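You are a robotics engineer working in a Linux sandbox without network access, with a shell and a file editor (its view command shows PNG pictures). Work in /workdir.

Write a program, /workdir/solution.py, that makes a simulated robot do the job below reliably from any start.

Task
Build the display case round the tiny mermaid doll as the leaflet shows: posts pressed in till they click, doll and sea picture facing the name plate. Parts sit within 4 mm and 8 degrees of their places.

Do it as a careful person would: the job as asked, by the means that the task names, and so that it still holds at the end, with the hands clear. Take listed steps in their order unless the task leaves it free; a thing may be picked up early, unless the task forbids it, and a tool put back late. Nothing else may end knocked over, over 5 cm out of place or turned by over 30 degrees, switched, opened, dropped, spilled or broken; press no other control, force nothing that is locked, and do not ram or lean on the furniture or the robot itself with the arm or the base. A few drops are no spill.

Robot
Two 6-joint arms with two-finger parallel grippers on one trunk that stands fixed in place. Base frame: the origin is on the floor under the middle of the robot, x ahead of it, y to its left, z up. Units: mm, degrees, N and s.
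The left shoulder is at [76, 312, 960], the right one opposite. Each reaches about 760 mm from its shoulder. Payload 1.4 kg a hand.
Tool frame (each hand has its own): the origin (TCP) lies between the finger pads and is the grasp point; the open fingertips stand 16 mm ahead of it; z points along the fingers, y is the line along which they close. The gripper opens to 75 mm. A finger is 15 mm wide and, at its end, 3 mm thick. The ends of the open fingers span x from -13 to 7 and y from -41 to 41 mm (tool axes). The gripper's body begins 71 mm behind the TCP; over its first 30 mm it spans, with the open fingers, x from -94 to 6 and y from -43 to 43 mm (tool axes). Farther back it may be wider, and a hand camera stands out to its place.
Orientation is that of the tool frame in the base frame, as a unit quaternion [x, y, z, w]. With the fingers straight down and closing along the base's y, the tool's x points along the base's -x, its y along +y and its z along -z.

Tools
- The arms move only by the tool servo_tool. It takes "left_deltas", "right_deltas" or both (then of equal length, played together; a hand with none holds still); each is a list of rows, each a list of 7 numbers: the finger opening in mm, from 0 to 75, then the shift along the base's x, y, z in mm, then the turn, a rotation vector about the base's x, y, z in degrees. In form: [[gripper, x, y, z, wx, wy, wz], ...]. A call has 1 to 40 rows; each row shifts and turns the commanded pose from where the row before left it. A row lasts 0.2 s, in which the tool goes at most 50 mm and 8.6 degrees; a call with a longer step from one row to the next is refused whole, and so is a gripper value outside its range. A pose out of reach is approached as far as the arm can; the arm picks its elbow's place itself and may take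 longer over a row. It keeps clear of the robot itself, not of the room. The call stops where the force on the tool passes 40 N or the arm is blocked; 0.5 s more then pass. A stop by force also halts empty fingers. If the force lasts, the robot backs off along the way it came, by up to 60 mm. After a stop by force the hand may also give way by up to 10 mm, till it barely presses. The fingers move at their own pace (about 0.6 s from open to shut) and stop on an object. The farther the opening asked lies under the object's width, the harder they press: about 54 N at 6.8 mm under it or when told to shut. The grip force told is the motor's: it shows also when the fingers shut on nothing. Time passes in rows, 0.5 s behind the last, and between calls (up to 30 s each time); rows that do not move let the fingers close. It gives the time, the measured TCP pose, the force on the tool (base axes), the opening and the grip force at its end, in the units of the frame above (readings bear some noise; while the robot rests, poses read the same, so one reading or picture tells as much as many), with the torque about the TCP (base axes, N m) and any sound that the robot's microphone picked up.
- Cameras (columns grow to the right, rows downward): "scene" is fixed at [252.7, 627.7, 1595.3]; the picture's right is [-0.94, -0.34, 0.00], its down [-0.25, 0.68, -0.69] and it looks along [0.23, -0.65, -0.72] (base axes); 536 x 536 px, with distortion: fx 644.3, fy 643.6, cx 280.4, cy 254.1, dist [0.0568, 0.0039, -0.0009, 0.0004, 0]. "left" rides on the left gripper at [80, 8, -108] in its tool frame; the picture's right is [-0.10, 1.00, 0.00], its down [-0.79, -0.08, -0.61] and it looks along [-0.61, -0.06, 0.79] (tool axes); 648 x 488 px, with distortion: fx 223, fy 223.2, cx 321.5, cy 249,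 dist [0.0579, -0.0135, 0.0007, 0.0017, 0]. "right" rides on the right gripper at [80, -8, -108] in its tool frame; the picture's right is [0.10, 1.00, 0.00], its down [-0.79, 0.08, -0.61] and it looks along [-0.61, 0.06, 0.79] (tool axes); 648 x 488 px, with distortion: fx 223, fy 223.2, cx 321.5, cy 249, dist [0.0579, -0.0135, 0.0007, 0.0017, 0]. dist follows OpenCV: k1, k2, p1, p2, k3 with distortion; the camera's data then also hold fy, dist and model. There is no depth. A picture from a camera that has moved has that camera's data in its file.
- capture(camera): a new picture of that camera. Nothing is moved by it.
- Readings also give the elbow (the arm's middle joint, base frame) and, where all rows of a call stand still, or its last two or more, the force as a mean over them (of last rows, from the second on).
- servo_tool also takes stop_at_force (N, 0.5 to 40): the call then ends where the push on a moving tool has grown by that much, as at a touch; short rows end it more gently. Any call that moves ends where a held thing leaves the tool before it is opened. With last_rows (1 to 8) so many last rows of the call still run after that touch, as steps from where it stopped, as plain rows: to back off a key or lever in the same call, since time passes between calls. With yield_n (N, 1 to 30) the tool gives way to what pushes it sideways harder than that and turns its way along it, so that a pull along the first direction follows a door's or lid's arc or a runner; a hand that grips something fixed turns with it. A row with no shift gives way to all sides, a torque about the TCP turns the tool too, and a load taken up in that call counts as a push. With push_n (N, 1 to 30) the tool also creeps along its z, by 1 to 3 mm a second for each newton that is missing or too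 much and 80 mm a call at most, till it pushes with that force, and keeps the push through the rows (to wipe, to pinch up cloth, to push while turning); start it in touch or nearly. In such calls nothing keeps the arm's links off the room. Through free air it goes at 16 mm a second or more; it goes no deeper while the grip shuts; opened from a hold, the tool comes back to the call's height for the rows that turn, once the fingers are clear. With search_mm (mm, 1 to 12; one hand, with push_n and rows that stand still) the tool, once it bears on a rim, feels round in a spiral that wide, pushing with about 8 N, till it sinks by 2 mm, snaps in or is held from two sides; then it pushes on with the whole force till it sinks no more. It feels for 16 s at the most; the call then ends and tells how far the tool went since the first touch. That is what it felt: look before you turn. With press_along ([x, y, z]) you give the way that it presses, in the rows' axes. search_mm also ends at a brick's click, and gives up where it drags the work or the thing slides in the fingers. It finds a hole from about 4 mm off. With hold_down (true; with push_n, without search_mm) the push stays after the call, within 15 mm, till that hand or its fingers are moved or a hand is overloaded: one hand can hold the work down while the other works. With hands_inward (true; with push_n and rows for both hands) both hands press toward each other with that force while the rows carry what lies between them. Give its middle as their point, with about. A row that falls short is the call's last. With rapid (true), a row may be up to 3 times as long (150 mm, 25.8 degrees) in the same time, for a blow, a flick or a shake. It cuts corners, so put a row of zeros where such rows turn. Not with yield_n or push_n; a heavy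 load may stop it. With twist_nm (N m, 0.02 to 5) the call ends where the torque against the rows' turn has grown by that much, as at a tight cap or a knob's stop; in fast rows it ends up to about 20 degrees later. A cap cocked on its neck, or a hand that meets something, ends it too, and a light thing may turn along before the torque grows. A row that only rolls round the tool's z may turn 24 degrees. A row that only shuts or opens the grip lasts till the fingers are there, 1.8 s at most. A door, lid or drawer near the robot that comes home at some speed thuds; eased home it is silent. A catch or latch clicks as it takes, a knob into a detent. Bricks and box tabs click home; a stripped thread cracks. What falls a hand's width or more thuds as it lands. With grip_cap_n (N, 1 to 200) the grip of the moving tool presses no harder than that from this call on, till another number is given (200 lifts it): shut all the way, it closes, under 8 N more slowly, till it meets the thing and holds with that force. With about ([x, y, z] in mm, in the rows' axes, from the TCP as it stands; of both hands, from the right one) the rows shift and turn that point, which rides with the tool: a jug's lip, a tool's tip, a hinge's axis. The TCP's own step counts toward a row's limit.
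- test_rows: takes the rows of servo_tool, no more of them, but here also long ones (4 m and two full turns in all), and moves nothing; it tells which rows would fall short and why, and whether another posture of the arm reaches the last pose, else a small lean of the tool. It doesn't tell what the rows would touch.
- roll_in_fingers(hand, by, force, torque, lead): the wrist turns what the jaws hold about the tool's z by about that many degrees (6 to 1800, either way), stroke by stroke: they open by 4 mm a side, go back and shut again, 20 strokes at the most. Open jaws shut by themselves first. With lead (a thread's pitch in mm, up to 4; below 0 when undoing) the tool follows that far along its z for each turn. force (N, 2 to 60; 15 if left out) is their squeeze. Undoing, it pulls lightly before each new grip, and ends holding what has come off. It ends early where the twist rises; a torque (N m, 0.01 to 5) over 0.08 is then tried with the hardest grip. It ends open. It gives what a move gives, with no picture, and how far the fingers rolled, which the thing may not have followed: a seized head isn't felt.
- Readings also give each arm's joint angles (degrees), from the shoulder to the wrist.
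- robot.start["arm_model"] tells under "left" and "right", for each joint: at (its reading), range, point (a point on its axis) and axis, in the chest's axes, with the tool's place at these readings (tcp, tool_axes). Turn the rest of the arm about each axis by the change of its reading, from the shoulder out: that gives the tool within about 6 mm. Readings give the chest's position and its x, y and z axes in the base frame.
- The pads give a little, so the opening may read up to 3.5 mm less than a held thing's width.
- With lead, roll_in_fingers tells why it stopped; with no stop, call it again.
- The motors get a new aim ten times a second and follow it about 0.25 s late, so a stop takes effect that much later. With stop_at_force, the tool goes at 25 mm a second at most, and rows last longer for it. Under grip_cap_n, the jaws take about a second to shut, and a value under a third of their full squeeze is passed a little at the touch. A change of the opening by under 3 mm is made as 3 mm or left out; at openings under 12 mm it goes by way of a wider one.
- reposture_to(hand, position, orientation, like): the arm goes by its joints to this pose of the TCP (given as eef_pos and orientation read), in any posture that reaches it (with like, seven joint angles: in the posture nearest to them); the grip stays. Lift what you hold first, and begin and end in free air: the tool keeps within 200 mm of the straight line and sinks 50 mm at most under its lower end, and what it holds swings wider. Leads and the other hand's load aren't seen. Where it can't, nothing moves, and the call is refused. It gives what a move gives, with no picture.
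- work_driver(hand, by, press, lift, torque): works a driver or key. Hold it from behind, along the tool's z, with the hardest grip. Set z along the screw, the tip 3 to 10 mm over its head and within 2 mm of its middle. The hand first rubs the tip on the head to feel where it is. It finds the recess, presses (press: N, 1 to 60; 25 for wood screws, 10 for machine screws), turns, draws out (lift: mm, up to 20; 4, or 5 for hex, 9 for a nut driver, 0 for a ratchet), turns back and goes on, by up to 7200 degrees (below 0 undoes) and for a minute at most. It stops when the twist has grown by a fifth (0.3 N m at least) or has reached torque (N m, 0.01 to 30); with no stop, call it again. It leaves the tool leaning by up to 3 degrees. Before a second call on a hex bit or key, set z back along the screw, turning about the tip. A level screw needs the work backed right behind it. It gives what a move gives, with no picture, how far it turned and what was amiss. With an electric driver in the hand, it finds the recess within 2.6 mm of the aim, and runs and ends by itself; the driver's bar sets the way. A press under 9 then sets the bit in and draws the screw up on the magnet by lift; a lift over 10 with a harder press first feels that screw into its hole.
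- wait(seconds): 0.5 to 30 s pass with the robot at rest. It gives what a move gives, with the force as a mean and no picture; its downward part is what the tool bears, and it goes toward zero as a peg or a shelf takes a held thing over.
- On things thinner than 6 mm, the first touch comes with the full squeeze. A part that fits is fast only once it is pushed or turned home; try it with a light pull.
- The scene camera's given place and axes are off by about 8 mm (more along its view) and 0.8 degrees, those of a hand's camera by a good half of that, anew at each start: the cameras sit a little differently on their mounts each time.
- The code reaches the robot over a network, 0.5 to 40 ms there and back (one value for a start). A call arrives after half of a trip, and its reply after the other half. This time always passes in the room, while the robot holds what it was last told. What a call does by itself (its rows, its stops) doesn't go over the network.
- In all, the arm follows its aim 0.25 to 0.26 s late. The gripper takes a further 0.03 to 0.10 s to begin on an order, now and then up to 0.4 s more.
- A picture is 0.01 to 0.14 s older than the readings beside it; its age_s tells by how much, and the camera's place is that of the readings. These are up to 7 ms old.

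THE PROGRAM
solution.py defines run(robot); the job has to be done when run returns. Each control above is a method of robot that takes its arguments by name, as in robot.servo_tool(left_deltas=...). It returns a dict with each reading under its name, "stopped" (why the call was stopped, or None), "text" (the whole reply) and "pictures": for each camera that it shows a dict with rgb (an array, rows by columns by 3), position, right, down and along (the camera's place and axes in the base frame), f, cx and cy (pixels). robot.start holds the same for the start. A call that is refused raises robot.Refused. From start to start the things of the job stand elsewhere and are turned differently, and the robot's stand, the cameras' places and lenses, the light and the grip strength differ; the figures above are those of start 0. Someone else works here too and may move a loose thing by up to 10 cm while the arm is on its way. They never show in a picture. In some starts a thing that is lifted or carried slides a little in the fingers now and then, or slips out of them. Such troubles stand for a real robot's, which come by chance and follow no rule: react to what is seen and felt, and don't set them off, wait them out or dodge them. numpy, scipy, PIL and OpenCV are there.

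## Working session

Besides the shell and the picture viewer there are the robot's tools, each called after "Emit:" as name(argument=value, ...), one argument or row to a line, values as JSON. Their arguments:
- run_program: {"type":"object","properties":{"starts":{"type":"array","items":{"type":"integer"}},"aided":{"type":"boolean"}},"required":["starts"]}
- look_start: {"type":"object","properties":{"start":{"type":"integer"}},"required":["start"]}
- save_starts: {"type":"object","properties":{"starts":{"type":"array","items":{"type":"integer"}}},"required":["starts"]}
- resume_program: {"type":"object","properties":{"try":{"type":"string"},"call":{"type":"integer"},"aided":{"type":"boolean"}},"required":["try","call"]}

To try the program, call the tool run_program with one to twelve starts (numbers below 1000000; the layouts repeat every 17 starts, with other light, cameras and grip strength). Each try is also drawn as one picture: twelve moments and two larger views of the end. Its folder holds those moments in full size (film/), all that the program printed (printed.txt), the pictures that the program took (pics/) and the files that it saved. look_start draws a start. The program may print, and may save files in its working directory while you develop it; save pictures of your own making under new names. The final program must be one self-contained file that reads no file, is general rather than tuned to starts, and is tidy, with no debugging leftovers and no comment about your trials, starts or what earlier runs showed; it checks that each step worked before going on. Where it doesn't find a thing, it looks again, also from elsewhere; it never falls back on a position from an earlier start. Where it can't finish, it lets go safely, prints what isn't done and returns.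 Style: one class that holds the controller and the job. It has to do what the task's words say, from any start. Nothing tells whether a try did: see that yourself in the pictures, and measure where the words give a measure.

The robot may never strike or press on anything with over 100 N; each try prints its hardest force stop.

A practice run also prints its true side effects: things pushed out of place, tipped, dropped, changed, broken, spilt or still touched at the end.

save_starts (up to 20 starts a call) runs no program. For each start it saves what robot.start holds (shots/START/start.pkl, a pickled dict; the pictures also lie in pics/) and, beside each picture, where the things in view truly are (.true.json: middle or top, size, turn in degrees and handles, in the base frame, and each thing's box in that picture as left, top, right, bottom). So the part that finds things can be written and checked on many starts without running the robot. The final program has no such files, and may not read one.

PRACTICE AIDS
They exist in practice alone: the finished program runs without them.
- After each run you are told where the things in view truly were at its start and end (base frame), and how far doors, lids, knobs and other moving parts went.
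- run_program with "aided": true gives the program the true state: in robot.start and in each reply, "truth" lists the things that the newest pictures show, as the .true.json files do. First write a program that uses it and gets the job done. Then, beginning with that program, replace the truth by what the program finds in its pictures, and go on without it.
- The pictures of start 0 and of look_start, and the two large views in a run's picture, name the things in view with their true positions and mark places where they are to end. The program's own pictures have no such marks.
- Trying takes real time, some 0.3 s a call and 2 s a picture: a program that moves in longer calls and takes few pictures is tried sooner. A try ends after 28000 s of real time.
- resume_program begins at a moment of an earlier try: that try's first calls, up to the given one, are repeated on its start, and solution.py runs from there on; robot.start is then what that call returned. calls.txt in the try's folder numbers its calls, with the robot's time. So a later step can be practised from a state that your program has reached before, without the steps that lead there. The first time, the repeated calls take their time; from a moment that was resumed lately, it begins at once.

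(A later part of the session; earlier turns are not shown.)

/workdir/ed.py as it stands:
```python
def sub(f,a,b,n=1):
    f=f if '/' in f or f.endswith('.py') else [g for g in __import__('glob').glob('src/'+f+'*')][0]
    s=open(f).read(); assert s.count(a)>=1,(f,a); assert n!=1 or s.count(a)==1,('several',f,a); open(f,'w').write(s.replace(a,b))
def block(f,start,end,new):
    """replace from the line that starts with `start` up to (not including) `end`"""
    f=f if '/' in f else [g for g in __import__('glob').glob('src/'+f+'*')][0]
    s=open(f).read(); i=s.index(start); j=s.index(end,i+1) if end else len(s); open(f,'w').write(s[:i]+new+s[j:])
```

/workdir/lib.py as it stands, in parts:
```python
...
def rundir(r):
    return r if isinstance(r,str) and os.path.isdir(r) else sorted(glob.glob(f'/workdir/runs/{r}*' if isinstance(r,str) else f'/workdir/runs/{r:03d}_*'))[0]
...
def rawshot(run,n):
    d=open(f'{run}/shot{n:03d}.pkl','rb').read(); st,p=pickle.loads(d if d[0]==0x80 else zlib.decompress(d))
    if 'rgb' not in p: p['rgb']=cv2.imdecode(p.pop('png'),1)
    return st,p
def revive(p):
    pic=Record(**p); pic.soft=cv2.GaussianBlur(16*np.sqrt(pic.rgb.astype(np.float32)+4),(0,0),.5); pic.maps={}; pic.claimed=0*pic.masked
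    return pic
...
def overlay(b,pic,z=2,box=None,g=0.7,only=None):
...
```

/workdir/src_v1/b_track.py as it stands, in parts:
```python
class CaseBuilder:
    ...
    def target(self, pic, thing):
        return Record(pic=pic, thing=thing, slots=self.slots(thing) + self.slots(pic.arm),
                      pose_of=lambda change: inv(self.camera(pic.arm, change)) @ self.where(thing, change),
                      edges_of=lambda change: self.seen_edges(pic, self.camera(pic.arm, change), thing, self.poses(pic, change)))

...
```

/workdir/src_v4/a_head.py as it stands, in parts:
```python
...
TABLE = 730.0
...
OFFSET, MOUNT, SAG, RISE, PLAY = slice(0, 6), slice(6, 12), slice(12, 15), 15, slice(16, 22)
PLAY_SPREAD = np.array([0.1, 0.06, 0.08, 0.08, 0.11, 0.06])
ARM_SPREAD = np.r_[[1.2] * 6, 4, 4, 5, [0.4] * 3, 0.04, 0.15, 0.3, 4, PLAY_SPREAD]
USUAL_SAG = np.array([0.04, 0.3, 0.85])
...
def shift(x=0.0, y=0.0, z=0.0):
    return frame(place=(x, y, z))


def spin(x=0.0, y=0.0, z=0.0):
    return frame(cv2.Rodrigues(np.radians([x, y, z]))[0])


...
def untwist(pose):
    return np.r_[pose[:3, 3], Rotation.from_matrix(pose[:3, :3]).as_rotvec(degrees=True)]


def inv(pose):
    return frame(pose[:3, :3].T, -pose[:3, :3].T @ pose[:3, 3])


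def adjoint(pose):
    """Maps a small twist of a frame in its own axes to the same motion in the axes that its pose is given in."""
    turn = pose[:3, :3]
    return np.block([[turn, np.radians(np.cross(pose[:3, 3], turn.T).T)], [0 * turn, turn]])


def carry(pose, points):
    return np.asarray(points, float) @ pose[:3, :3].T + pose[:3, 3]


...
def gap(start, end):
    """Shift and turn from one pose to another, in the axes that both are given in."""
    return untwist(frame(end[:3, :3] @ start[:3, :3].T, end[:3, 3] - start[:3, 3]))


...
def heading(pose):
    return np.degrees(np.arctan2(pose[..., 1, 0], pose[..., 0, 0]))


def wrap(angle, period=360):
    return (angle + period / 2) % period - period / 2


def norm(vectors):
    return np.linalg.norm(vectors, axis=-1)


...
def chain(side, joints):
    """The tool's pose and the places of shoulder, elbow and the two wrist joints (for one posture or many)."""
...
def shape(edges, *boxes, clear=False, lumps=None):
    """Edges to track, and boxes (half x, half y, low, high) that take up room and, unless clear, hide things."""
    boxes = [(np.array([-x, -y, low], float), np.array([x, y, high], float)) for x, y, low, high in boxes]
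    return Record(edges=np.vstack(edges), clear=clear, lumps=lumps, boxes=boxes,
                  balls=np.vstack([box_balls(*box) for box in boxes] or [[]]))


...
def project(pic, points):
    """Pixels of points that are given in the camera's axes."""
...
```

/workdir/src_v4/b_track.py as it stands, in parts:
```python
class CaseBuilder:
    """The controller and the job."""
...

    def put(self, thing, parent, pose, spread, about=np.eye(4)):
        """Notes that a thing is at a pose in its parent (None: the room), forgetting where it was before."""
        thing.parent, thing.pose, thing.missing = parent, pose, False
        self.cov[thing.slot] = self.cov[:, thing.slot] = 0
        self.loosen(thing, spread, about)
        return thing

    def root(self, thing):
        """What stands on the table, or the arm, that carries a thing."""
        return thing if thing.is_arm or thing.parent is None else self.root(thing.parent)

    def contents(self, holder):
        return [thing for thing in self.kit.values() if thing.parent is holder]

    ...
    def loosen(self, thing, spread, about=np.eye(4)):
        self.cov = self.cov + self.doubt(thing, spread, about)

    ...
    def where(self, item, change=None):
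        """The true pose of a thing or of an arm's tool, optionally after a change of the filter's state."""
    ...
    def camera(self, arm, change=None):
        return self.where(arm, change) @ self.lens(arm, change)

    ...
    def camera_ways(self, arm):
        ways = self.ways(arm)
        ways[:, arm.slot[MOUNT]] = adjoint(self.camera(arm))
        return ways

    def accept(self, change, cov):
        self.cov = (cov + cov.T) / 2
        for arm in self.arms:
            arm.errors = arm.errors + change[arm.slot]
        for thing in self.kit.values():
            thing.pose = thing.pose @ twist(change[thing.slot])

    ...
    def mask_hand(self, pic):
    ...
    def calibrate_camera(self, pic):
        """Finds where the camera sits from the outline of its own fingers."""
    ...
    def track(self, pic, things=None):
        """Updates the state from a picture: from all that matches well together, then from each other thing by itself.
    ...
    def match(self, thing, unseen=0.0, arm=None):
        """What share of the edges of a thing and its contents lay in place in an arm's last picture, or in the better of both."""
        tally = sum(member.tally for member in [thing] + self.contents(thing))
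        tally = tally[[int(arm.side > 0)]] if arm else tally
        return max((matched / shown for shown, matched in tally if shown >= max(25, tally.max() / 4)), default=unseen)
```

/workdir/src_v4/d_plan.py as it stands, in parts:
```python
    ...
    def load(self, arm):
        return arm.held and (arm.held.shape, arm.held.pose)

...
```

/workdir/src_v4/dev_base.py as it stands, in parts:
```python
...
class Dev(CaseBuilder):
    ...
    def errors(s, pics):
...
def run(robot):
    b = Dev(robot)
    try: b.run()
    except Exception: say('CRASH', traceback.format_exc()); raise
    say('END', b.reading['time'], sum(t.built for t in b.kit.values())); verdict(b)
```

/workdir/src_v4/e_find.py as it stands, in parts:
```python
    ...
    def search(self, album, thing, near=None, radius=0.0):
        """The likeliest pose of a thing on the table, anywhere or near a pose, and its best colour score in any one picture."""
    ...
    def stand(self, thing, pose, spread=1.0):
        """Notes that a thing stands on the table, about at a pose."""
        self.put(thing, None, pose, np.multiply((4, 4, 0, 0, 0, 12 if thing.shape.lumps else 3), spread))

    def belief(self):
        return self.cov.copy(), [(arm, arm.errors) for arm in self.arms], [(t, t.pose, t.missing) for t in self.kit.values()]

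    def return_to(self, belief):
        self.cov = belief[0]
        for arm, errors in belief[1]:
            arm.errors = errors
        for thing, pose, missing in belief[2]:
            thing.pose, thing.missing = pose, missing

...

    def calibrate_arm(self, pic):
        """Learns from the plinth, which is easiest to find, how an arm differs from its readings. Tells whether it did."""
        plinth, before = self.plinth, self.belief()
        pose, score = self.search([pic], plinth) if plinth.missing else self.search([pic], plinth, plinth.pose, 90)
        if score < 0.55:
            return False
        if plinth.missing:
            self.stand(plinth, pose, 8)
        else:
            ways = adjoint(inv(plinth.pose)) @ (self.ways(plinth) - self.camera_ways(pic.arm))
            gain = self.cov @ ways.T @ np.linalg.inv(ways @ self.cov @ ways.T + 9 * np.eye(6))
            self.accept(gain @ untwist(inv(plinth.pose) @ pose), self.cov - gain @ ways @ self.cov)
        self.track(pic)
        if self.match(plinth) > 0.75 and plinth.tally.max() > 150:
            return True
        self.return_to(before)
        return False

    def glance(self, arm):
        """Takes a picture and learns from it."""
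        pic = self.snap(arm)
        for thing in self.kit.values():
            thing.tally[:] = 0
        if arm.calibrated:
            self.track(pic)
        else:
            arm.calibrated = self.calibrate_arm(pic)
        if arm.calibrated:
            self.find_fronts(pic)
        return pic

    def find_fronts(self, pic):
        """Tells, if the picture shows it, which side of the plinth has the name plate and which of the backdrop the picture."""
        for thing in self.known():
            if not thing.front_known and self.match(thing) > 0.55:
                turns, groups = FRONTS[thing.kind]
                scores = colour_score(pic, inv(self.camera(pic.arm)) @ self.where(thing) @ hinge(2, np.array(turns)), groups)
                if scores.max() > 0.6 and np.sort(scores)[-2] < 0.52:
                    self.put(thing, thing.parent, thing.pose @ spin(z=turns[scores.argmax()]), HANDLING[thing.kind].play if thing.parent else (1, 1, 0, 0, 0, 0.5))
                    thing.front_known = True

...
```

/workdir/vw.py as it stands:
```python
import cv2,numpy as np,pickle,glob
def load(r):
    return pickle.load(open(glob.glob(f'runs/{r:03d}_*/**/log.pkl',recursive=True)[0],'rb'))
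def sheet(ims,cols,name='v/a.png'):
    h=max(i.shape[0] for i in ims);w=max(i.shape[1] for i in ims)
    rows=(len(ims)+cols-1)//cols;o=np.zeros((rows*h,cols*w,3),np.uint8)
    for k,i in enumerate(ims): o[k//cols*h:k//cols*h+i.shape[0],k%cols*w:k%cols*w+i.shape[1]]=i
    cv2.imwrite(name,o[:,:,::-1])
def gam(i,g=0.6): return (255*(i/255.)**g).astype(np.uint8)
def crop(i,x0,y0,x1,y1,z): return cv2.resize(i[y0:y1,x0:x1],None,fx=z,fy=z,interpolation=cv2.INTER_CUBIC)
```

```bash
cd /workdir && cat > t22.py <<'E'
from lib import *
from multiprocessing import Pool
# calibration attempts from the saved survey pictures
ST=pickle.load(open('shots/0/start.pkl','rb'))
def one(run):
    b=CaseBuilder(Record(start=ST)); out=run[5:]; T=None; b.random=np.random.default_rng(int(os.environ.get('SEED',1)))
    for a in b.arms:
        sl=a.slot[:6]
        if os.environ.get('COR'): b.cov[np.ix_(sl,sl)]=COR@COR.T
    for n in range(1,9):
        st,p=rawshot(run,n); pic=revive(p)
        for t in pic.truth or []:
            if 'plinth' in t['name']: T=t
        for a,oa in zip(b.arms,st['arms']): a.joints,a.loads,a.width,a.trail,a.mount=oa.joints,oa.loads,oa.width,getattr(oa,'trail',np.zeros(6)),oa.mount
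        for a in b.arms:
            sl=a.slot[PLAY]; a.errors[PLAY]=0; b.cov[sl]=0; b.cov[:,sl]=0; b.cov[sl,sl]=PLAY_SPREAD**2
        pic.arm=b.arms[pic.arm.side>0]; pic.joints,pic.loads=pic.arm.joints,pic.arm.loads; b.mask_hand(pic); b.snap=lambda arm:pic
        if n<3: b.calibrate_camera(pic); continue
        c0=b.cov; b.glance(pic.arm); i=int(pic.arm.side>0); t=b.plinth.tally[i]
        out+=f" {pic.arm.name[0]}{n}:{100*t[1]/max(t[0],1):3.0f}/{t[0]:3.0f}{'*' if pic.arm.calibrated else ' '}"
    e=np.r_[b.plinth.pose[:2,3]-T['centre'][:2],wrap(heading(b.plinth.pose)-T['yaw'],90)]
    return out+' err '+str(e.round())+' '+' '.join(str(a.errors[:6].round(1)) for a in b.arms),norm(e[:2]),out.count('  ')
COR=np.diag([.4,.55,.55,2.8,1.6,2.6]); COR[0,4]=.4*1.6; COR[1,3]=.27*2.8; COR[2,3]=-.2*2.8
runs=[r for r in sorted(glob.glob('runs/017_start*')+glob.glob('runs/02[23]_start*')) if os.path.exists(r+'/shot008.pkl')]
with Pool(2) as p:
    E=[]
    for o,e,_ in p.imap(one,runs): print(o,flush=True); E.append(e)
print('mean err',np.mean(E),np.max(E))
E
cat > e.py <<'E'
from ed import *
sub('a_head','ARM_SPREAD = np.r_[[1.2] * 6, 4,','ARM_SPREAD = np.r_[0.7, 0.8, 0.8, 2.8, 1.6, 2.6, 4,')
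block('e_find','    def calibrate_arm','    def glance','''    def calibrate_arm(self, pic):
        """Learns from the plinth, which is easiest to find, how an arm differs from its readings. Tells whether it did."""
        plinth, before = self.plinth, self.belief()
        pose, score = self.search([pic], plinth) if plinth.missing else self.search([pic], plinth, plinth.pose, 100)
        if score < 0.4:
            return False
        if plinth.missing:
            self.stand(plinth, pose, 15)
        told = np.eye(6)[3:]  # the search tells the plinth's turn and where it lies across the line of sight
        told[:2] = np.pad(np.linalg.svd(carry(inv(pose), self.camera(pic.arm)[None, :3, 3]))[2][1:], ((0, 0), (0, 3)))
        ways = told @ adjoint(inv(plinth.pose)) @ (self.ways(plinth) - self.camera_ways(pic.arm))
        gain = self.cov @ ways.T @ np.linalg.inv(ways @ self.cov @ ways.T + 12 * np.eye(3))
        self.accept(gain @ told @ untwist(inv(plinth.pose) @ pose), self.cov - gain @ ways @ self.cov)
        targets = self.targets(pic, [plinth] + self.contents(plinth))
        if sum(len(target.edges) for target in targets) > 150:
            fit = max((self.fit(pic, targets, self.cov) for _ in range(4)), key=lambda fit: fit.share)
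            self.accept(fit.change, fit.cov)
            self.track(pic)
            if self.match(plinth, 0, pic.arm) > 0.76:
                return True
        self.return_to(before)
        return False

''')
E
python3 e.py; export OMP_NUM_THREADS=1 OPENBLAS_NUM_THREADS=1; time python3 t22.py; COR=1 python3 t22.py | cut -c1-112
```

```text
017_start104 l3: 98/267* r4: 95/230* r5: 98/293* r6: 94/180* l7: 99/267* l8:100/267* err [-6.  4.  1.] [ 0.2  0.4 -0.1  1.9  1.9 -0.6] [ 0.5 -0.1 -0.8  0.1  0.2 -1.1]
017_start105 l3: 98/174* r4: 97/305* r5: 86/226* r6: 97/305* l7: 96/305* l8: 94/101* err [ 3. -3.  0.] [-0.2  0.6 -0.7  0.5 -0.1 -0.8] [-1.2  0.1 -0.7  0.7 -0.9  1.3]
017_start106 l3: 96/305* r4: 88/305* r5: 98/248* r6: 89/305* l7: 97/305* l8: 99/277* err [7. 2. 1.] [-0.3  0.3 -0.5 -1.   0.3 -1.9] [-1.5  2.1 -0.7  0.3 -1.6 -7.5]
017_start107 l3: 74/283  r4: 89/305* r5: 96/181* r6: 83/305* l7: 84/305* l8: 69/260* err [-19.  -9.   1.] [-0.4 -1.6 -0.5  2.1 -2.2  1.6] [-0.7  0.3 -0.4  4.3 -0.7 -1.2]
017_start109 l3: 96/305* r4: 88/305* r5: 94/225* r6: 86/296* l7:100/267* l8: 95/305* err [-17.  -3.  -1.] [-0.  -0.8  0.   3.3  0.8  1.2] [ 0.7 -2.4 -0.   2.6  0.2  1.1]
017_start110 l3: 98/305* r4: 85/305* r5: 97/256* r6: 82/305* l7: 99/305* l8: 97/266* err [2. 2. 1.] [-0.2  0.8 -0.5  1.3  0.3 -0.7] [ 0.1 -0.4 -0.4 -0.8  0.2 -2.7]
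017_start111 l3: 98/267* r4: 98/250* r5:100/267* r6: 99/219* l7: 99/267* l8: 99/267* err [-4.  4.  1.] [-0.1  0.6 -0.3  2.2  1.8  0.9] [ 0.3 -0.7 -1.2 -0.7 -1.5  0.3]
017_start113 l3: 97/305* r4: 90/305* r5: 90/235* r6: 78/305* l7: 99/267* l8: 97/305* err [ 5. -0. -1.] [ 0.1 -1.  -0.3 -2.   1.7 -0.3] [ 0.1 -0.5 -0.2 -0.8  1.4  1.2]
017_start114 l3: 94/286* r4: 97/305* r5: 97/190* r6: 96/305* l7: 91/305* l8: 92/239* err [-9. -9. -1.] [ 0.7 -0.3 -0.5  1.   0.4  1.3] [ 0.5 -1.9 -0.5  1.8  1.7 -2.6]
017_start115 l3: 95/186* r4: 99/305* r5: 91/147* r6: 99/305* l7: 95/305* l8: 91/130* err [-5. -7. -0.] [ 0.1  0.4 -0.4  1.2 -0.2  0.6] [ 1.1 -2.  -0.7  0.5  1.9 -3.4]
017_start117 l3: 99/305* r4: 77/305* r5: 46/255* r6: 75/305* l7: 99/267* l8: 95/304* err [-21. -14.  -3.] [ 0.6 -1.5  0.2  1.3 -1.   2.5] [-0.2 -3.  -0.3  5.5 -1.3  0.5]
017_start118 l3: 97/267* r4: 97/240* r5: 99/267* r6: 93/207* l7: 99/267* l8: 96/267* err [-2.  1.  2.] [-0.4  1.3 -0.4  2.2  0.4  2.8] [ 1.1 -0.7 -1.3 -2.8 -0.4 -5.9]
022_start18 r3: 89/305* l4: 96/305* r5: 93/305* l6: 91/305* r7: 69/241* r8: 76/298* err [ 5. -4. -2.] [-0.1 -1.1 -0.8 -2.8 -0.4 -1.6] [-0.4  0.8 -0.5  1.5  2.   0. ]
022_start22 r3: 90/305* l4: 87/281* r5: 96/267* l6: 92/305* l7: 89/267* r8: 52/305* err [-6. -5. -1.] [-0.5 -1.  -0.2 -0.5 -2.8  0.4] [-1.4 -0.8  0.4  3.7 -0.1 -0.8]
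022_start25 r3: 86/305* l4: 94/305* r5: 91/305* l6: 87/305* r7: 79/305* r8: 89/130* err [2. 2. 0.] [-0.6  0.6 -0.5  1.4  0.2 -1.4] [ 0.4 -0.8  0.4 -1.3  0.4 -2.1]
022_start38 r3: 90/305* l4: 79/305* r5: 97/305* l6: 78/305* r7: 74/255* r8:  0/  0* err [ 2. -7. -1.] [ 0.3  0.2 -0.7 -0.8 -0.4 -2.8] [-1.6  0.1 -0.5  1.9 -1.2 -5. ]
023_start24 r3: 84/305* l4: 99/305* r5: 97/305* l6:100/267* r7: 75/272* l8:  0/  0* err [-7.  4.  1.] [-0.5  0.3 -0.1  2.5  1.4  2.1] [ 0.7 -0.5 -0.1  0.5  0.5 -0.1]
023_start26 r3: 99/236* l4:100/267* r5: 90/305* l6: 99/258* l7: 89/ 36* l8: 78/ 32* err [-0.  5.  1.] [ 0.   1.4 -0.9  1.8  1.7  0.5] [ 0.2 -0.3 -1.1 -1.1 -1.3  1. ]
023_start28 r3: 82/305* l4: 95/305* r5: 94/305* l6: 97/274* r7: 85/262* r8: 87/214* err [ 9. -2. -1.] [-0.  -0.1 -0.9 -2.2  2.1 -0.3] [-0.1  0.2 -0.8 -1.1  1.5  1.4]
023_start29 r3: 95/305* l4: 95/263* r5: 98/267* l6: 99/305* r7: 89/305* r8: 79/230* err [ 1. -5. -0.] [ 0.   0.5 -0.5 -0.1  0.6  2. ] [ 0.3 -0.7 -0.   0.2  1.6 -3.2]
023_start30 r3: 98/305* l4:  0/  0  r5: 98/267* l6: 93/305* r7: 99/289* r8: 93/109* err [ 12. -13.  -2.] [ 0.3  1.6 -0.4 -2.  -0.1 -0.2] [-0.7 -0.3 -0.5 -1.4  1.8 -4.1]
023_start31 r3: 92/305* l4: 97/305* r5: 92/305* l6: 89/305* r7: 79/252* r8: 89/137* err [13. -4. -0.] [-0.   0.2 -0.8 -2.7 -0.2 -0.1] [-0.5 -0.3 -0.5 -2.2 -0.2 -4. ]
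023_start32 r3: 91/305* l4: 96/305* r5: 96/305* l6: 94/305* r7: 75/228* r8: 61/305* err [ 3. -2. -0.] [-0.7  0.6 -0.7  0.2 -0.6  3.1] [-0.7 -0.8 -0.5  0.4 -1.5 -1.4]
023_start33 r3: 98/255* l4: 58/267  r5: 92/305* l6: 73/267  r7:  0/  0* l8: 58/267  err [ 50. -12.  -5.] [0. 0. 0. 0. 0. 0.] [-0.6  0.5 -0.9 -4.3  1.8 -1.3]
023_start34 r3: 92/305* l4: 96/260* r5: 96/267* l6: 97/305* r7: 71/234* r8: 77/131* err [ 2. -2. -0.] [-0.4 -0.1 -0.4 -0.8 -0.4 -1. ] [-0.7 -0.4 -0.6  0.8 -0.9 -0.9]
023_start36 r3: 96/230* l4: 99/267* r5: 90/305* l6: 99/267* l7: 72/116* l8:  0/  0* err [ 6.  1. -1.] [ 1.1  1.1 -0.6  0.   1.8 -1.1] [-0.5  0.2 -0.7 -0.5 -0.  -0.8]
023_start37 r3: 98/305* l4: 92/192* r5:100/263* l6: 93/305* r7: 72/267* r8: 97/128* err [-4.  6.  1.] [-1.  -0.6 -0.4  1.6  0.  -1.1] [ 0.1  0.  -0.6  0.9 -1.2  1.8]
mean err 10.057206395661852 51.67770521056122
017_start104 l3: 98/267* r4: 95/230* r5: 99/283* r6: 94/180* l7:100/267* l8:100/267* err [-3.  2.  0.] [ 0.7  0.
017_start105 l3: 98/174* r4: 98/305* r5: 86/227* r6: 98/305* l7: 95/305* l8: 95/101* err [ 4. -3.  0.] [-0.2  0.
017_start106 l3: 97/305* r4: 86/305* r5: 98/248* r6: 89/305* l7: 97/305* l8: 99/276* err [5. 1. 1.] [-0.  -0.  -
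017_start107 l3: 75/285  r4: 89/305* r5: 95/184* r6: 84/305* l7: 82/305* l8: 70/259* err [-12.  -1.   1.] [-1.4 
017_start109 l3: 96/305* r4: 88/305* r5: 97/217* r6: 84/296* l7:100/267* l8: 96/303* err [-10.  -1.  -0.] [-0.1 
017_start110 l3: 98/305* r4: 85/305* r5: 97/256* r6: 82/305* l7: 99/302* l8: 97/266* err [3. 1. 1.] [-0.1  0.9 -
017_start111 l3: 98/267* r4: 98/251* r5: 99/267* r6: 99/218* l7: 99/267* l8: 99/267* err [-2.  1.  1.] [ 0.4  1.
017_start113 l3: 97/305* r4: 89/305* r5: 91/207* r6: 80/305* l7: 99/267* l8: 97/305* err [ 2. -3. -1.] [ 0.6 -1.
017_start114 l3: 94/286* r4: 97/305* r5: 99/192* r6: 96/305* l7: 91/305* l8: 93/237* err [-6. -8. -1.] [ 0.4 -0.
017_start115 l3: 95/186* r4: 99/305* r5: 94/149* r6: 99/305* l7: 95/305* l8: 90/130* err [-3. -5.  0.] [-0.1  0.
017_start117 l3: 99/305* r4: 81/305* r5: 95/250* r6: 72/305* l7: 99/267* l8: 95/299* err [-6. -8. -1.] [ 0.1 -0.
017_start118 l3: 97/267* r4: 97/241* r5: 99/305* r6: 93/208* l7: 99/267* l8: 98/267* err [-7.  0.  1.] [-0.1  0.
022_start18 r3: 89/305* l4: 95/305* r5: 92/305* l6: 90/305* r7: 69/241* r8: 77/298* err [ 4. -2. -1.] [-0.4 -1.6
022_start22 r3: 91/305* l4: 86/281* r5: 97/267* l6: 92/305* l7: 89/267* r8: 51/305* err [-3. -2. -1.] [-1.1 -0.9
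022_start25 r3: 86/305* l4: 94/305* r5: 91/305* l6: 86/305* r7: 77/305* r8: 89/130* err [3. 1. 0.] [-0.3  0.8 -0
022_start38 r3: 90/305* l4: 80/305* r5: 96/305* l6: 79/305* r7: 73/256* r8:  0/  0* err [ 2. -5. -1.] [ 0.  -0.1
023_start24 r3: 84/305* l4: 99/305* r5: 97/305* l6:100/267* r7: 75/273* l8:  0/  0* err [-5.  2.  1.] [-0.   0.8
023_start26 r3: 98/236* l4:100/267* r5: 90/305* l6:100/258* l7: 95/ 37* l8:100/ 23* err [-0. -0.  1.] [ 0.7  0.9
023_start28 r3: 82/305* l4: 96/305* r5: 95/305* l6: 95/267* r7: 85/262* r8: 88/211* err [ 7. -2. -1.] [ 0.4 -0.6
023_start29 r3: 95/305* l4: 96/264* r5: 97/267* l6: 99/305* r7: 90/305* r8: 78/232* err [ 0. -2. -0.] [-0.1  0.3
023_start30 r3: 98/305* l4:  0/  0  r5: 98/267* l6: 94/305* r7: 99/288* r8: 93/109* err [ 8. -6. -1.] [ 0.1  0.4
023_start31 r3: 92/305* l4: 97/305* r5: 92/305* l6: 89/305* r7: 80/252* r8: 89/136* err [11. -3. -0.] [-0.2 -0.5
023_start32 r3: 90/305* l4: 97/305* r5: 96/305* l6: 95/305* r7: 76/229* r8: 62/305* err [ 4. -2. -0.] [-0.7  0.6
023_start33 r3: 98/256* l4: 56/267  r5: 91/305* l6: 67/267  r7:  0/  0* l8: 33/267  err [ 43. -10.  -5.] [0. 0. 
023_start34 r3: 92/305* l4: 96/260* r5: 95/267* l6: 97/305* r7: 70/234* r8: 75/132* err [ 3. -2. -0.] [-0.4 -0.2
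023_start36 r3: 96/230* l4: 99/267* r5: 90/305* l6: 99/267* l7: 83/115* l8:  0/  0* err [ 4.  0. -1.] [ 0.8  0.1
023_start37 r3: 98/305* l4: 94/194* r5:100/263* l6: 94/305* r7: 72/267* r8: 96/129* err [-1.  3.  0.] [-0.6  0. 
mean err 7.112522411049898 44.04664890261897
real	0m26.329s
user	0m49.851s
sys	0m1.310s
```

```bash
cd /workdir && cat > t32.py <<'E'
from lib import *
ST=pickle.load(open('shots/0/start.pkl','rb'))
run=rundir(sys.argv[1])
b=CaseBuilder(Record(start=ST)); ims=[]
for n in range(1,10):
    st,p=rawshot(run,n); pic=revive(p)
    for t in pic.truth or []:
        if 'plinth' in t['name']: T=t; print(n,t['centre'],t['yaw'])
    for a,oa in zip(b.arms,st['arms']): a.joints,a.loads,a.width,a.trail,a.mount=oa.joints,oa.loads,oa.width,getattr(oa,'trail',np.zeros(6)),oa.mount
    for a in b.arms:
        sl=a.slot[PLAY]; a.errors[PLAY]=0; b.cov[sl]=0; b.cov[:,sl]=0; b.cov[sl,sl]=PLAY_SPREAD**2
    pic.arm=b.arms[pic.arm.side>0]; pic.joints,pic.loads=pic.arm.joints,pic.arm.loads; b.mask_hand(pic); b.snap=lambda arm:pic
    if n<3: b.calibrate_camera(pic); print(pic.focal,pic.middle,pic.dist,untwist(pic.arm.mount)); continue
    b.glance(pic.arm); sd=np.sqrt(np.diag(b.cov))
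    print(n,pic.arm.name,b.plinth.pose[:2,3],heading(b.plinth.pose).round(1),'sd',sd[b.plinth.slot],'\n   ',pic.arm.errors[:16].round(1),'\n   ',sd[pic.arm.slot[:16]].round(1))
E
python3 t32.py 023_start33;  python3 t32.py 017_start118
```

```text
1 [399.0, 264.0, 741.0] -54.0
[223.  223.2] [321.5 249. ] [ 0.06 -0.01  0.    0.    0.  ] [  80.82    6.56 -107.59  -28.53  -31.33   91.67]
2 [399.0, 264.0, 741.0] -54.0
[223.  223.2] [321.5 249. ] [ 0.06 -0.01  0.    0.    0.  ] [  81.07   -8.58 -107.18  -30.61  -27.73   81.12]
3 [399.0, 264.0, 741.0] -54.0
3 right [450.42 251.46] -58.5 sd [1.  1.  0.  0.  0.  0.5] 
    [-0.  -0.6 -0.6 -3.1  1.5 -1.8  5.1  0.5 10.5  0.1  0.1 -0.3  0.   0.3  0.8  1.8] 
    [0.3 0.7 0.7 0.9 0.4 0.7 0.8 0.5 0.4 0.2 0.3 0.2 0.  0.1 0.3 3.2]
4 [399.0, 264.0, 741.0] -54.0
4 left [450.42 251.46] -58.5 sd [1.  1.  0.  0.  0.  0.5] 
    [ 0.   0.   0.   0.   0.   0.  -1.1  4.6  1.  -0.2  0.1  0.2  0.   0.3  0.8  0. ] 
    [0.7 0.8 0.8 2.8 1.6 2.6 0.9 0.5 0.5 0.2 0.3 0.2 0.  0.2 0.3 4. ]
5 [399.0, 264.0, 741.0] -54.0
5 right [449.17 251.6 ] -59.2 sd [0.96 0.95 0.   0.   0.   0.34] 
    [-0.6  0.5 -0.9 -4.3  1.8 -1.3  4.5  0.2 10.5 -0.   0.3 -0.3  0.1  0.3  0.8  5.4] 
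    [0.2 0.4 0.7 0.5 0.3 0.5 0.8 0.4 0.4 0.2 0.3 0.2 0.  0.1 0.3 2.7]
6 [399.0, 264.0, 741.0] -54.0
6 left [449.17 251.6 ] -59.2 sd [0.96 0.95 0.   0.   0.   0.34] 
    [ 0.   0.   0.   0.   0.   0.  -1.1  4.6  1.  -0.2  0.1  0.2  0.   0.3  0.8  0. ] 
    [0.7 0.8 0.8 2.8 1.6 2.6 0.9 0.5 0.5 0.2 0.3 0.2 0.  0.2 0.3 4. ]
7 [399.0, 264.0, 741.0] -54.0
7 right [449.17 251.6 ] -59.2 sd [0.96 0.95 0.   0.   0.   0.34] 
    [-0.6  0.5 -0.9 -4.3  1.8 -1.3  4.5  0.2 10.5 -0.   0.3 -0.3  0.1  0.3  0.8  5.4] 
    [0.2 0.4 0.7 0.5 0.3 0.5 0.8 0.4 0.4 0.2 0.3 0.2 0.  0.1 0.3 2.7]
8 [399.0, 264.0, 741.0] -54.0
8 left [449.17 251.6 ] -59.2 sd [0.96 0.95 0.   0.   0.   0.34] 
    [ 0.   0.   0.   0.   0.   0.  -1.1  4.6  1.  -0.2  0.1  0.2  0.   0.3  0.8  0. ] 
    [0.7 0.8 0.8 2.8 1.6 2.6 0.9 0.5 0.5 0.2 0.3 0.2 0.  0.2 0.3 4. ]
9 [399.0, 264.0, 741.0] -54.0
9 right [451.85 254.06] -58.4 sd [2.36 2.19 0.   0.   0.   0.46] 
    [-0.5  0.2 -0.6 -4.1  1.8 -2.   4.5  0.2 10.5 -0.   0.3 -0.3  0.1  0.3  0.8  5.6] 
    [0.3 0.5 0.7 0.6 0.4 0.6 0.8 0.4 0.4 0.2 0.3 0.2 0.  0.1 0.3 2.7]
1 [399.0, 264.0, 741.0] -54.0
[223.  223.2] [321.5 249. ] [ 0.06 -0.01  0.    0.    0.  ] [  78.83    8.74 -107.24  -28.38  -31.34   91.73]
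2 [399.0, 264.0, 741.0] -54.0
[223.  223.2] [321.5 249. ] [ 0.06 -0.01  0.    0.    0.  ] [  78.53   -7.42 -106.93  -30.45  -27.7    81.14]
3 [399.0, 264.0, 741.0] -54.0
3 left [388.97 259.88] 34.2 sd [7.94 3.06 0.   0.   0.   2.24] 
    [ 0.   0.1  0.   2.4 -0.5  0.5  2.5 -1.6 -6.8 -0.1 -0.1 -0.1  0.   0.3  0.8  1.2] 
    [0.4 0.7 0.7 0.9 0.7 2.1 0.9 0.6 0.4 0.3 0.3 0.2 0.  0.1 0.3 3.1]
4 [399.0, 264.0, 741.0] -54.0
4 right [399.6  264.44] -52.6 sd [1.  1.  0.  0.  0.  0.5] 
    [ 0.9 -0.9 -0.6 -3.  -0.4 -6.2  0.4  0.7 -0.3 -0.1  0.3  0.5  0.   0.3  0.9  1.2] 
    [0.3 0.6 0.7 0.7 0.4 0.5 0.8 0.5 0.4 0.2 0.3 0.2 0.  0.1 0.3 3.1]
5 [399.0, 264.0, 741.0] -54.0
5 right [399.91 264.61] -52.2 sd [0.95 0.92 0.   0.   0.   0.31] 
    [ 0.9 -0.5 -1.2 -3.1 -0.5 -6.2  0.3  0.4 -0.3 -0.3  0.3  0.5  0.1  0.3  0.8  0.4] 
    [0.2 0.5 0.6 0.5 0.3 0.4 0.8 0.4 0.4 0.2 0.3 0.2 0.  0.1 0.3 2.6]
6 [399.0, 264.0, 741.0] -54.0
6 right [399.94 264.8 ] -52.3 sd [0.94 0.92 0.   0.   0.   0.28] 
    [ 0.9 -0.6 -1.2 -3.1 -0.3 -6.   0.1  0.7 -0.3 -0.2  0.4  0.5  0.1  0.3  0.9  0.4] 
    [0.2 0.5 0.6 0.5 0.3 0.4 0.7 0.4 0.4 0.2 0.3 0.2 0.  0.1 0.3 2.6]
7 [399.0, 264.0, 741.0] -54.0
7 left [397.99 264.3 ] -52.2 sd [0.92 0.83 0.   0.   0.   0.24] 
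    [-0.5  1.  -0.3  1.8  0.8  3.   2.6 -2.8 -6.5 -0.7 -0.2 -0.   0.   0.3  0.8  4.4] 
    [0.3 0.5 0.7 0.6 0.3 0.4 0.8 0.5 0.4 0.2 0.3 0.2 0.  0.1 0.3 2.7]
8 [399.0, 264.0, 741.0] -54.0
8 left [397.32 265.08] -52.4 sd [0.89 0.82 0.   0.   0.   0.24] 
    [-0.4  1.3 -0.4  2.2  0.4  2.8  1.7 -4.3 -6.1 -1.3  0.2  0.   0.1  0.3  0.7  5.7] 
    [0.2 0.4 0.7 0.5 0.2 0.4 0.7 0.4 0.4 0.2 0.2 0.2 0.  0.1 0.3 2.7]Traceback (most recent call last):
  File "/workdir/t32.py", line 6, in <module>
    st,p=rawshot(run,n); pic=revive(p)
         ~~~~~~~^^^^^^^
  File "/workdir/lib.py", line 26, in rawshot
    d=open(f'{run}/shot{n:03d}.pkl','rb').read(); st,p=pickle.loads(d if d[0]==0x80 else zlib.decompress(d))
      ~~~~^^^^^^^^^^^^^^^^^^^^^^^^^^^^^^^
FileNotFoundError: [Errno 2] No such file or directory: '/workdir/runs/017_start118/shot009.pkl'
```

```bash
cd /workdir && cat > e.py <<'E'
from ed import *
block('b_track','    def put(','    def root','''    def put(self, thing, parent, pose, spread, about=np.eye(4), like=None):
        """Notes that a thing is at a pose in its parent (None: the room). It may share the error of a thing in that parent."""
        mapping = np.eye(len(self.cov))
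        mapping[thing.slot] = adjoint(inv(self.where(parent) @ pose)) @ (self.ways(like or parent) - self.ways(parent))
        thing.parent, thing.pose, thing.missing = parent, pose, False
        self.cov = mapping @ self.cov @ mapping.T
        self.loosen(thing, spread, about)
        return thing

''')
sub('e_find','''np.multiply((4, 4, 0, 0, 0, 12 if thing.shape.lumps else 3), spread))''','''np.multiply((4, 4, 0, 0, 0, 12 if thing.shape.lumps else 3), spread), like=self.plinth)''')
sub('e_find','''HANDLING[thing.kind].play if thing.parent else (1, 1, 0, 0, 0, 0.5))''','''np.zeros(6), like=thing)''')
E
python3 e.py; export OMP_NUM_THREADS=1 OPENBLAS_NUM_THREADS=1; time python3 t22.py; COR=1 python3 t22.py | cut -c1-112
```

```text
017_start104 l3: 98/267* r4: 95/230* r5: 98/293* r6: 93/181* l7: 99/267* l8:100/267* err [-7.  6.  1.] [-0.1  0.1 -0.1  2.1  1.9 -0.7] [ 0.6 -0.1 -0.6 -0.1  0.1 -1.1]
017_start105 l3: 98/174* r4: 98/305* r5: 86/228* r6: 97/305* l7: 96/305* l8: 94/102* err [-1.  0.  0.] [-0.4 -0.1 -0.5  1.1 -0.  -0.7] [-0.7 -0.2 -0.5  0.9 -0.9  1.7]
017_start106 l3: 96/305* r4: 92/305* r5: 99/248* r6: 87/305* l7: 93/305* l8: 98/274* err [-1. -6. -1.] [ 0.5 -0.3 -0.3 -0.7 -0.1 -2.5] [-1.5  0.4 -0.7  2.2 -1.5 -5.8]
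017_start107 l3: 74/283  r4: 89/305* r5: 96/181* r6: 83/305* l7: 84/305* l8: 69/260* err [-19. -10.   1.] [-0.2 -1.5 -0.6  2.  -2.3  1.5] [-0.8 -0.  -0.4  4.5 -0.6 -1.1]
017_start109 l3: 96/305* r4: 89/305* r5: 99/220* r6: 81/296* l7:100/267* l8: 96/302* err [-6.  3.  1.] [-0.8  0.1 -0.3  2.8  1.2  2.1] [ 0.5 -0.3 -0.3  0.6  0.2 -0.6]
017_start110 l3: 98/305* r4: 85/305* r5: 97/256* r6: 83/305* l7: 98/305* l8: 97/266* err [0. 4. 1.] [-0.6  0.4 -0.4  1.6  0.2 -1.2] [ 0.4 -0.4 -0.1 -0.9  0.1 -2.3]
017_start111 l3: 98/267* r4: 98/250* r5: 99/267* r6: 99/220* l7: 99/267* l8: 99/267* err [-7.  7.  2.] [-0.6  0.2 -0.1  2.6  1.8  0.9] [ 0.7 -0.6 -1.1 -1.1 -1.5  0.2]
017_start113 l3: 97/305* r4: 89/305* r5: 91/219* r6: 77/305* l7: 99/267* l8: 97/305* err [ 9.  0. -0.] [ 0.1 -0.6 -0.4 -2.3  1.9  0. ] [-0.1  0.1 -0.4 -1.4  1.3  0.5]
017_start114 l3: 94/286* r4: 97/305* r5:100/190* r6: 95/305* l7: 93/305* l8: 89/233* err [-0. -5. -0.] [ 0.   0.3 -0.8  0.6  0.4  1.4] [ 0.2 -0.4 -0.6  0.6  1.6 -3.5]
017_start115 l3: 95/186* r4: 99/305* r5: 88/147* r6: 99/305* l7: 95/305* l8: 92/130* err [ 2. -1.  1.] [-0.4  0.5 -0.5  1.3  0.1  1.1] [ 1.1 -0.6 -0.7 -0.8  1.7 -4.5]
017_start117 l3: 99/305* r4: 90/305* r5: 99/252* r6: 82/305* l7: 99/267* l8: 95/297* err [ 1. -7. -0.] [ 0.3  0.8 -1.   0.3 -0.1  4.5] [-1.  -1.3 -0.9  1.2 -1.4 -2.1]
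017_start118 l3: 97/267* r4: 97/240* r5:100/267* r6: 93/205* l7: 99/267* l8: 98/267* err [-8.  8.  2.] [-1.3  0.1 -0.1  3.   0.6  2.9] [ 1.6 -0.6 -0.9 -3.5 -0.6 -6.2]
022_start18 r3: 89/305* l4: 96/305* r5: 91/305* l6: 90/305* r7: 70/242* r8: 77/299* err [ 4. -7. -2.] [-0.1 -1.3 -0.7 -2.9 -0.5 -1.6] [-0.7  0.2 -0.4  1.8  1.8 -0.1]
022_start22 r3: 90/305* l4: 87/281* r5: 96/267* l6: 92/305* l7: 91/267* r8: 52/305* err [ -5. -10.  -1.] [ 0.  -0.6 -0.4 -0.7 -2.8  0.7] [-1.6 -0.5 -0.1  4.1 -0.  -0.9]
022_start25 r3: 86/305* l4: 94/305* r5: 91/305* l6: 87/305* r7: 78/305* r8: 89/130* err [1. 3. 0.] [-0.7  0.4 -0.5  1.6  0.2 -1.4] [ 0.5 -1.   0.5 -1.2  0.4 -2.1]
022_start38 r3: 90/305* l4: 79/305* r5: 97/305* l6: 79/305* r7: 73/257* r8:  0/  0* err [ 0. -8. -1.] [ 0.2 -0.2 -0.6 -0.5 -0.4 -2.6] [-1.6 -0.  -0.4  2.  -1.2 -5.2]
023_start24 r3: 84/305* l4: 99/305* r5: 97/305* l6:100/267* r7: 75/272* l8:  0/  0* err [-7.  4.  1.] [-0.5  0.3 -0.1  2.5  1.4  2.1] [ 0.7 -0.5 -0.1  0.5  0.5 -0.1]
023_start26 r3: 99/236* l4:100/267* r5: 91/305* l6: 99/258* l7: 91/ 35* l8: 86/ 29* err [-3.  8.  1.] [-0.4  1.  -0.7  2.   1.7  0.4] [ 0.3  0.1 -1.1 -1.3 -1.6  0.5]
023_start28 r3: 82/305* l4: 95/305* r5: 94/305* l6: 97/274* r7: 85/262* r8: 87/216* err [ 9. -1. -1.] [ 0.1 -0.1 -0.8 -2.1  2.1 -0.2] [-0.1  0.1 -1.2 -0.7  1.6  1.4]
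023_start29 r3: 95/305* l4: 95/263* r5: 97/267* l6: 99/305* r7: 90/305* r8: 78/234* err [ 0. -3. -0.] [-0.1  0.3 -0.4  0.1  0.7  1.9] [ 0.5 -0.8 -0.1  0.2  1.7 -3.1]
023_start30 r3: 98/305* l4:  0/  0  r5: 97/267* l6: 95/305* r7: 99/284* r8: 93/109* err [ 9. -6. -0.] [-0.   0.8 -0.4 -0.5  0.2  0.4] [ 0.2 -0.2 -0.8 -1.1  1.6 -4.4]
023_start31 r3: 92/305* l4: 97/305* r5: 92/305* l6: 89/305* r7: 80/252* r8: 89/139* err [12. -3. -0.] [-0.4 -0.1 -0.8 -2.4 -0.2 -0.2] [-0.3 -0.4 -0.4 -2.3 -0.2 -4.1]
023_start32 r3: 91/305* l4: 96/305* r5: 96/305* l6: 93/305* r7: 77/229* r8: 62/305* err [ 2. -1. -0.] [-0.9  0.4 -0.6  0.3 -0.5  3. ] [-0.6 -1.  -0.4  0.3 -1.5 -1.4]
023_start33 r3: 98/255* l4: 77/267* r5: 91/305* l6:  7/267* r7:  0/  0* l8: 13/267* err [28. -1. -1.] [ 0.9  0.9  0.5 -2.3 -0.8  2.6] [ 0.3 -0.  -0.2 -5.1  0.3 -5.1]
023_start34 r3: 92/305* l4: 96/260* r5: 94/267* l6: 97/305* r7: 72/239* r8: 73/132* err [ 3. -1. -0.] [-0.6 -0.2 -0.4 -0.8 -0.4 -1. ] [-0.6 -0.2 -0.6  0.6 -0.9 -1. ]
023_start36 r3: 96/230* l4: 99/267* r5: 90/305* l6: 99/267* l7: 99/107* l8:  0/  0* err [-7.  8.  1.] [-0.6  0.1 -0.4  2.3  1.7 -1.2] [ 0.6 -0.1 -0.5 -0.3 -0.6 -1.7]
023_start37 r3: 98/305* l4: 93/191* r5:100/267* l6: 94/305* r7: 73/267* r8: 97/128* err [-3.  4.  0.] [-0.9 -0.4 -0.4  1.3 -0.1 -1.3] [-0.2 -0.2 -0.5  0.9 -1.2  1.8]
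mean err 8.269644841858495 27.744950264053603
017_start104 l3: 98/267* r4: 95/230* r5: 99/283* r6: 93/181* l7:100/267* l8:100/267* err [-5.  3.  0.] [ 0.5  0.
017_start105 l3: 98/174* r4: 97/305* r5: 86/231* r6: 98/305* l7: 95/305* l8: 94/102* err [-0. -0.  0.] [-0.3  0.
017_start106 l3: 97/305* r4: 91/305* r5: 99/247* r6: 86/305* l7: 93/305* l8: 98/274* err [-1. -5. -1.] [ 0.3 -0.
017_start107 l3: 75/285  r4: 89/305* r5: 95/184* r6: 84/305* l7: 82/305* l8: 69/259* err [-14.  -7.   1.] [-1.  
017_start109 l3: 96/305* r4: 90/305* r5: 99/221* r6: 81/296* l7:100/267* l8: 96/302* err [-5.  1.  1.] [-0.4  0.
017_start110 l3: 98/305* r4: 85/305* r5: 96/256* r6: 83/305* l7:100/305* l8: 97/266* err [0. 3. 1.] [-0.4  0.6 -
017_start111 l3: 98/267* r4: 98/251* r5:100/267* r6: 99/220* l7: 99/267* l8: 99/267* err [-5.  4.  1.] [ 0.1  0.
017_start113 l3: 97/305* r4: 90/305* r5: 91/205* r6: 78/305* l7: 98/267* l8: 97/305* err [ 8. -2. -0.] [ 0.5 -0.
017_start114 l3: 94/286* r4: 97/305* r5:100/192* r6: 96/305* l7: 93/305* l8: 91/233* err [-0. -5.  0.] [-0.1  0.
017_start115 l3: 95/186* r4: 99/305* r5: 92/149* r6: 99/305* l7: 95/305* l8: 93/131* err [ 2. -1.  1.] [-0.4  0.
017_start117 l3: 99/305* r4: 90/305* r5: 99/251* r6: 83/305* l7: 99/267* l8: 95/297* err [ 2. -4.  0.] [-0.2  0.
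017_start118 l3: 97/267* r4: 97/241* r5: 99/305* r6: 93/204* l7: 99/267* l8: 99/267* err [-9.  3.  2.] [-0.5  0.
022_start18 r3: 89/305* l4: 95/305* r5: 91/305* l6: 89/305* r7: 69/239* r8: 77/299* err [ 3. -4. -1.] [-0.5 -1.9
022_start22 r3: 91/305* l4: 86/281* r5: 96/267* l6: 92/305* l7: 91/267* r8: 51/305* err [-2. -5. -1.] [-0.8 -0.7
022_start25 r3: 86/305* l4: 94/305* r5: 91/305* l6: 87/305* r7: 78/305* r8: 89/129* err [2. 2. 0.] [-0.4  0.6 -0
022_start38 r3: 90/305* l4: 80/305* r5: 97/305* l6: 79/305* r7: 74/257* r8:  0/  0* err [ 0. -6. -1.] [-0.1 -0.4
023_start24 r3: 84/305* l4: 99/305* r5: 97/305* l6:100/267* r7: 75/273* l8:  0/  0* err [-5.  2.  1.] [-0.   0.8
023_start26 r3: 98/236* l4:100/267* r5: 90/305* l6:100/258* l7: 95/ 37* l8:100/ 23* err [-1.  1.  1.] [ 0.5  0.8
023_start28 r3: 82/305* l4: 96/305* r5: 95/305* l6: 95/267* r7: 85/262* r8: 87/217* err [ 8. -1. -1.] [ 0.4 -0.7
023_start29 r3: 95/305* l4: 96/264* r5: 97/267* l6: 99/305* r7: 90/305* r8: 78/234* err [-0. -1.  0.] [-0.2  0.1
023_start30 r3: 98/305* l4: 84/164* r5: 98/260* l6: 95/305* r7: 99/285* r8: 93/109* err [ 5. -1.  0.] [-0.1  0.4
023_start31 r3: 92/305* l4: 97/305* r5: 93/305* l6: 89/305* r7: 80/250* r8: 90/137* err [11. -2. -0.] [-0.4 -0.7
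023_start32 r3: 90/305* l4: 97/305* r5: 96/305* l6: 94/305* r7: 77/229* r8: 62/305* err [ 3. -1. -0.] [-0.8  0.4
023_start33 r3: 98/256* l4: 83/267* r5: 90/305* l6: 92/267* r7:  0/  0* l8: 23/267* err [  8. -16.   1.] [ 0.2  
023_start34 r3: 92/305* l4: 96/260* r5: 94/267* l6: 97/305* r7: 71/240* r8: 73/132* err [ 3. -1. -0.] [-0.5 -0.3
023_start36 r3: 96/230* l4: 99/267* r5: 90/305* l6: 99/267* l7: 99/107* l8:  0/  0* err [-6.  5.  0.] [ 0.   0.6
023_start37 r3: 98/305* l4: 94/191* r5:100/267* l6: 94/305* r7: 73/267* r8: 96/128* err [-2.  2.  0.] [-0.6  0. 
mean err 5.831363363202662 17.863559736057734
real	0m24.958s
user	0m46.785s
sys	0m1.127s
```

```bash
cd /workdir && cat > t33.py <<'E'
from lib import *
ST=pickle.load(open('shots/0/start.pkl','rb'))
run=rundir(sys.argv[1]); ims=[]
b=CaseBuilder(Record(start=ST))
for n in [1,2]+list(map(int,sys.argv[2:])):
    st,p=rawshot(run,n); pic=revive(p)
    for t in pic.truth or []:
        if 'plinth' in t['name']: T=t
    for a,oa in zip(b.arms,st['arms']): a.joints,a.loads,a.width,a.trail,a.mount=oa.joints,oa.loads,oa.width,getattr(oa,'trail',np.zeros(6)),oa.mount
    a=pic.arm=b.arms[pic.arm.side>0]; pic.joints,pic.loads=pic.arm.joints,pic.arm.loads; b.mask_hand(pic); b.snap=lambda arm:pic
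    if n<3: b.calibrate_camera(pic); continue
    bel=b.belief(); P=shift(*T['centre'][:2],TABLE)@spin(z=T['yaw']); b.put(b.plinth,None,P,np.zeros(6)); b.loosen(a,[2]*6)
    best=None
    for k in range(6):
        bb=b.belief(); keep=b.return_to; b.return_to=lambda x:None; b.calibrate_arm(pic); del b.return_to
        m=b.match(b.plinth,0,a)
        if best is None or m>best[0]: best=(m,b.belief())
        b.return_to(bb)
    b.return_to(best[1]); print(n,round(best[0],2),a.errors[:16].round(1),gap(a.told if 0 else chain(a.side,a.joints)[0],b.where(a)).round(1))
    px=project(pic,carry(inv(b.camera(a)),P[:3,3])).astype(int); x,y=np.clip(px-(80,70),0,(488,348))
    ims.append(overlay(b,pic,4,(x,y,x+160,y+140))); b.return_to(bel)
sheet(ims,2)
E
python3 t33.py 023_start33 4 6 8 3; python3 t33.py 017_start118 3 7 8;  python3 t33.py 023_start33 4 6 8 3 >/dev/null
```

```text
4 0.97 [ 0.5  1.3 -1.   2.1  0.2  2.5 -1.1  4.7  1.  -0.2  0.1  0.2  0.   0.3  0.9  1.9] [-4.6 -5.7 -1.7 -1.3  3.1  1.7]
6 0.99 [-0.3  1.4 -0.9  2.2  1.1  1.4 -1.2  4.7  1.  -0.2  0.1  0.2  0.   0.3  0.8  1.8] [-3.4  5.8 -2.8  1.7  2.5  2. ]
8 0.93 [ 0.2  0.5 -0.3  2.3 -0.9  2.4 -1.1  4.6  1.  -0.2  0.   0.2  0.   0.3  0.8  1.2] [ -3.5 -10.9  -2.3  -3.4   1.9   1.8]
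3 0.98 [ 2.4 -2.8  0.  -1.6  0.9 -3.9  5.   0.5 10.5  0.1  0.1 -0.3  0.   0.3  0.8 -1.3] [-2.9  7.6 11.6 -0.3 -4.   5.9]
3 0.97 [-0.   1.4 -1.1  2.1 -0.2  2.2  2.4 -1.5 -6.9 -0.1 -0.1 -0.1  0.   0.3  0.8  2. ] [-3.6 -3.5 -2.2 -1.8  2.6  2.1]
7 0.99 [-0.6  1.1 -0.8  1.9  0.7  1.1  2.4 -1.5 -6.9 -0.1 -0.1 -0.1  0.   0.3  0.8  1.7] [-2.2  6.  -2.7  1.5  2.2  1.9]
8 0.98 [ 0.4  1.5 -1.3  2.1 -0.2  2.4  2.5 -1.5 -6.9 -0.1 -0.1 -0.1  0.   0.3  0.8  2.2] [-3.5 -5.  -1.  -1.6  3.   1.8]
```

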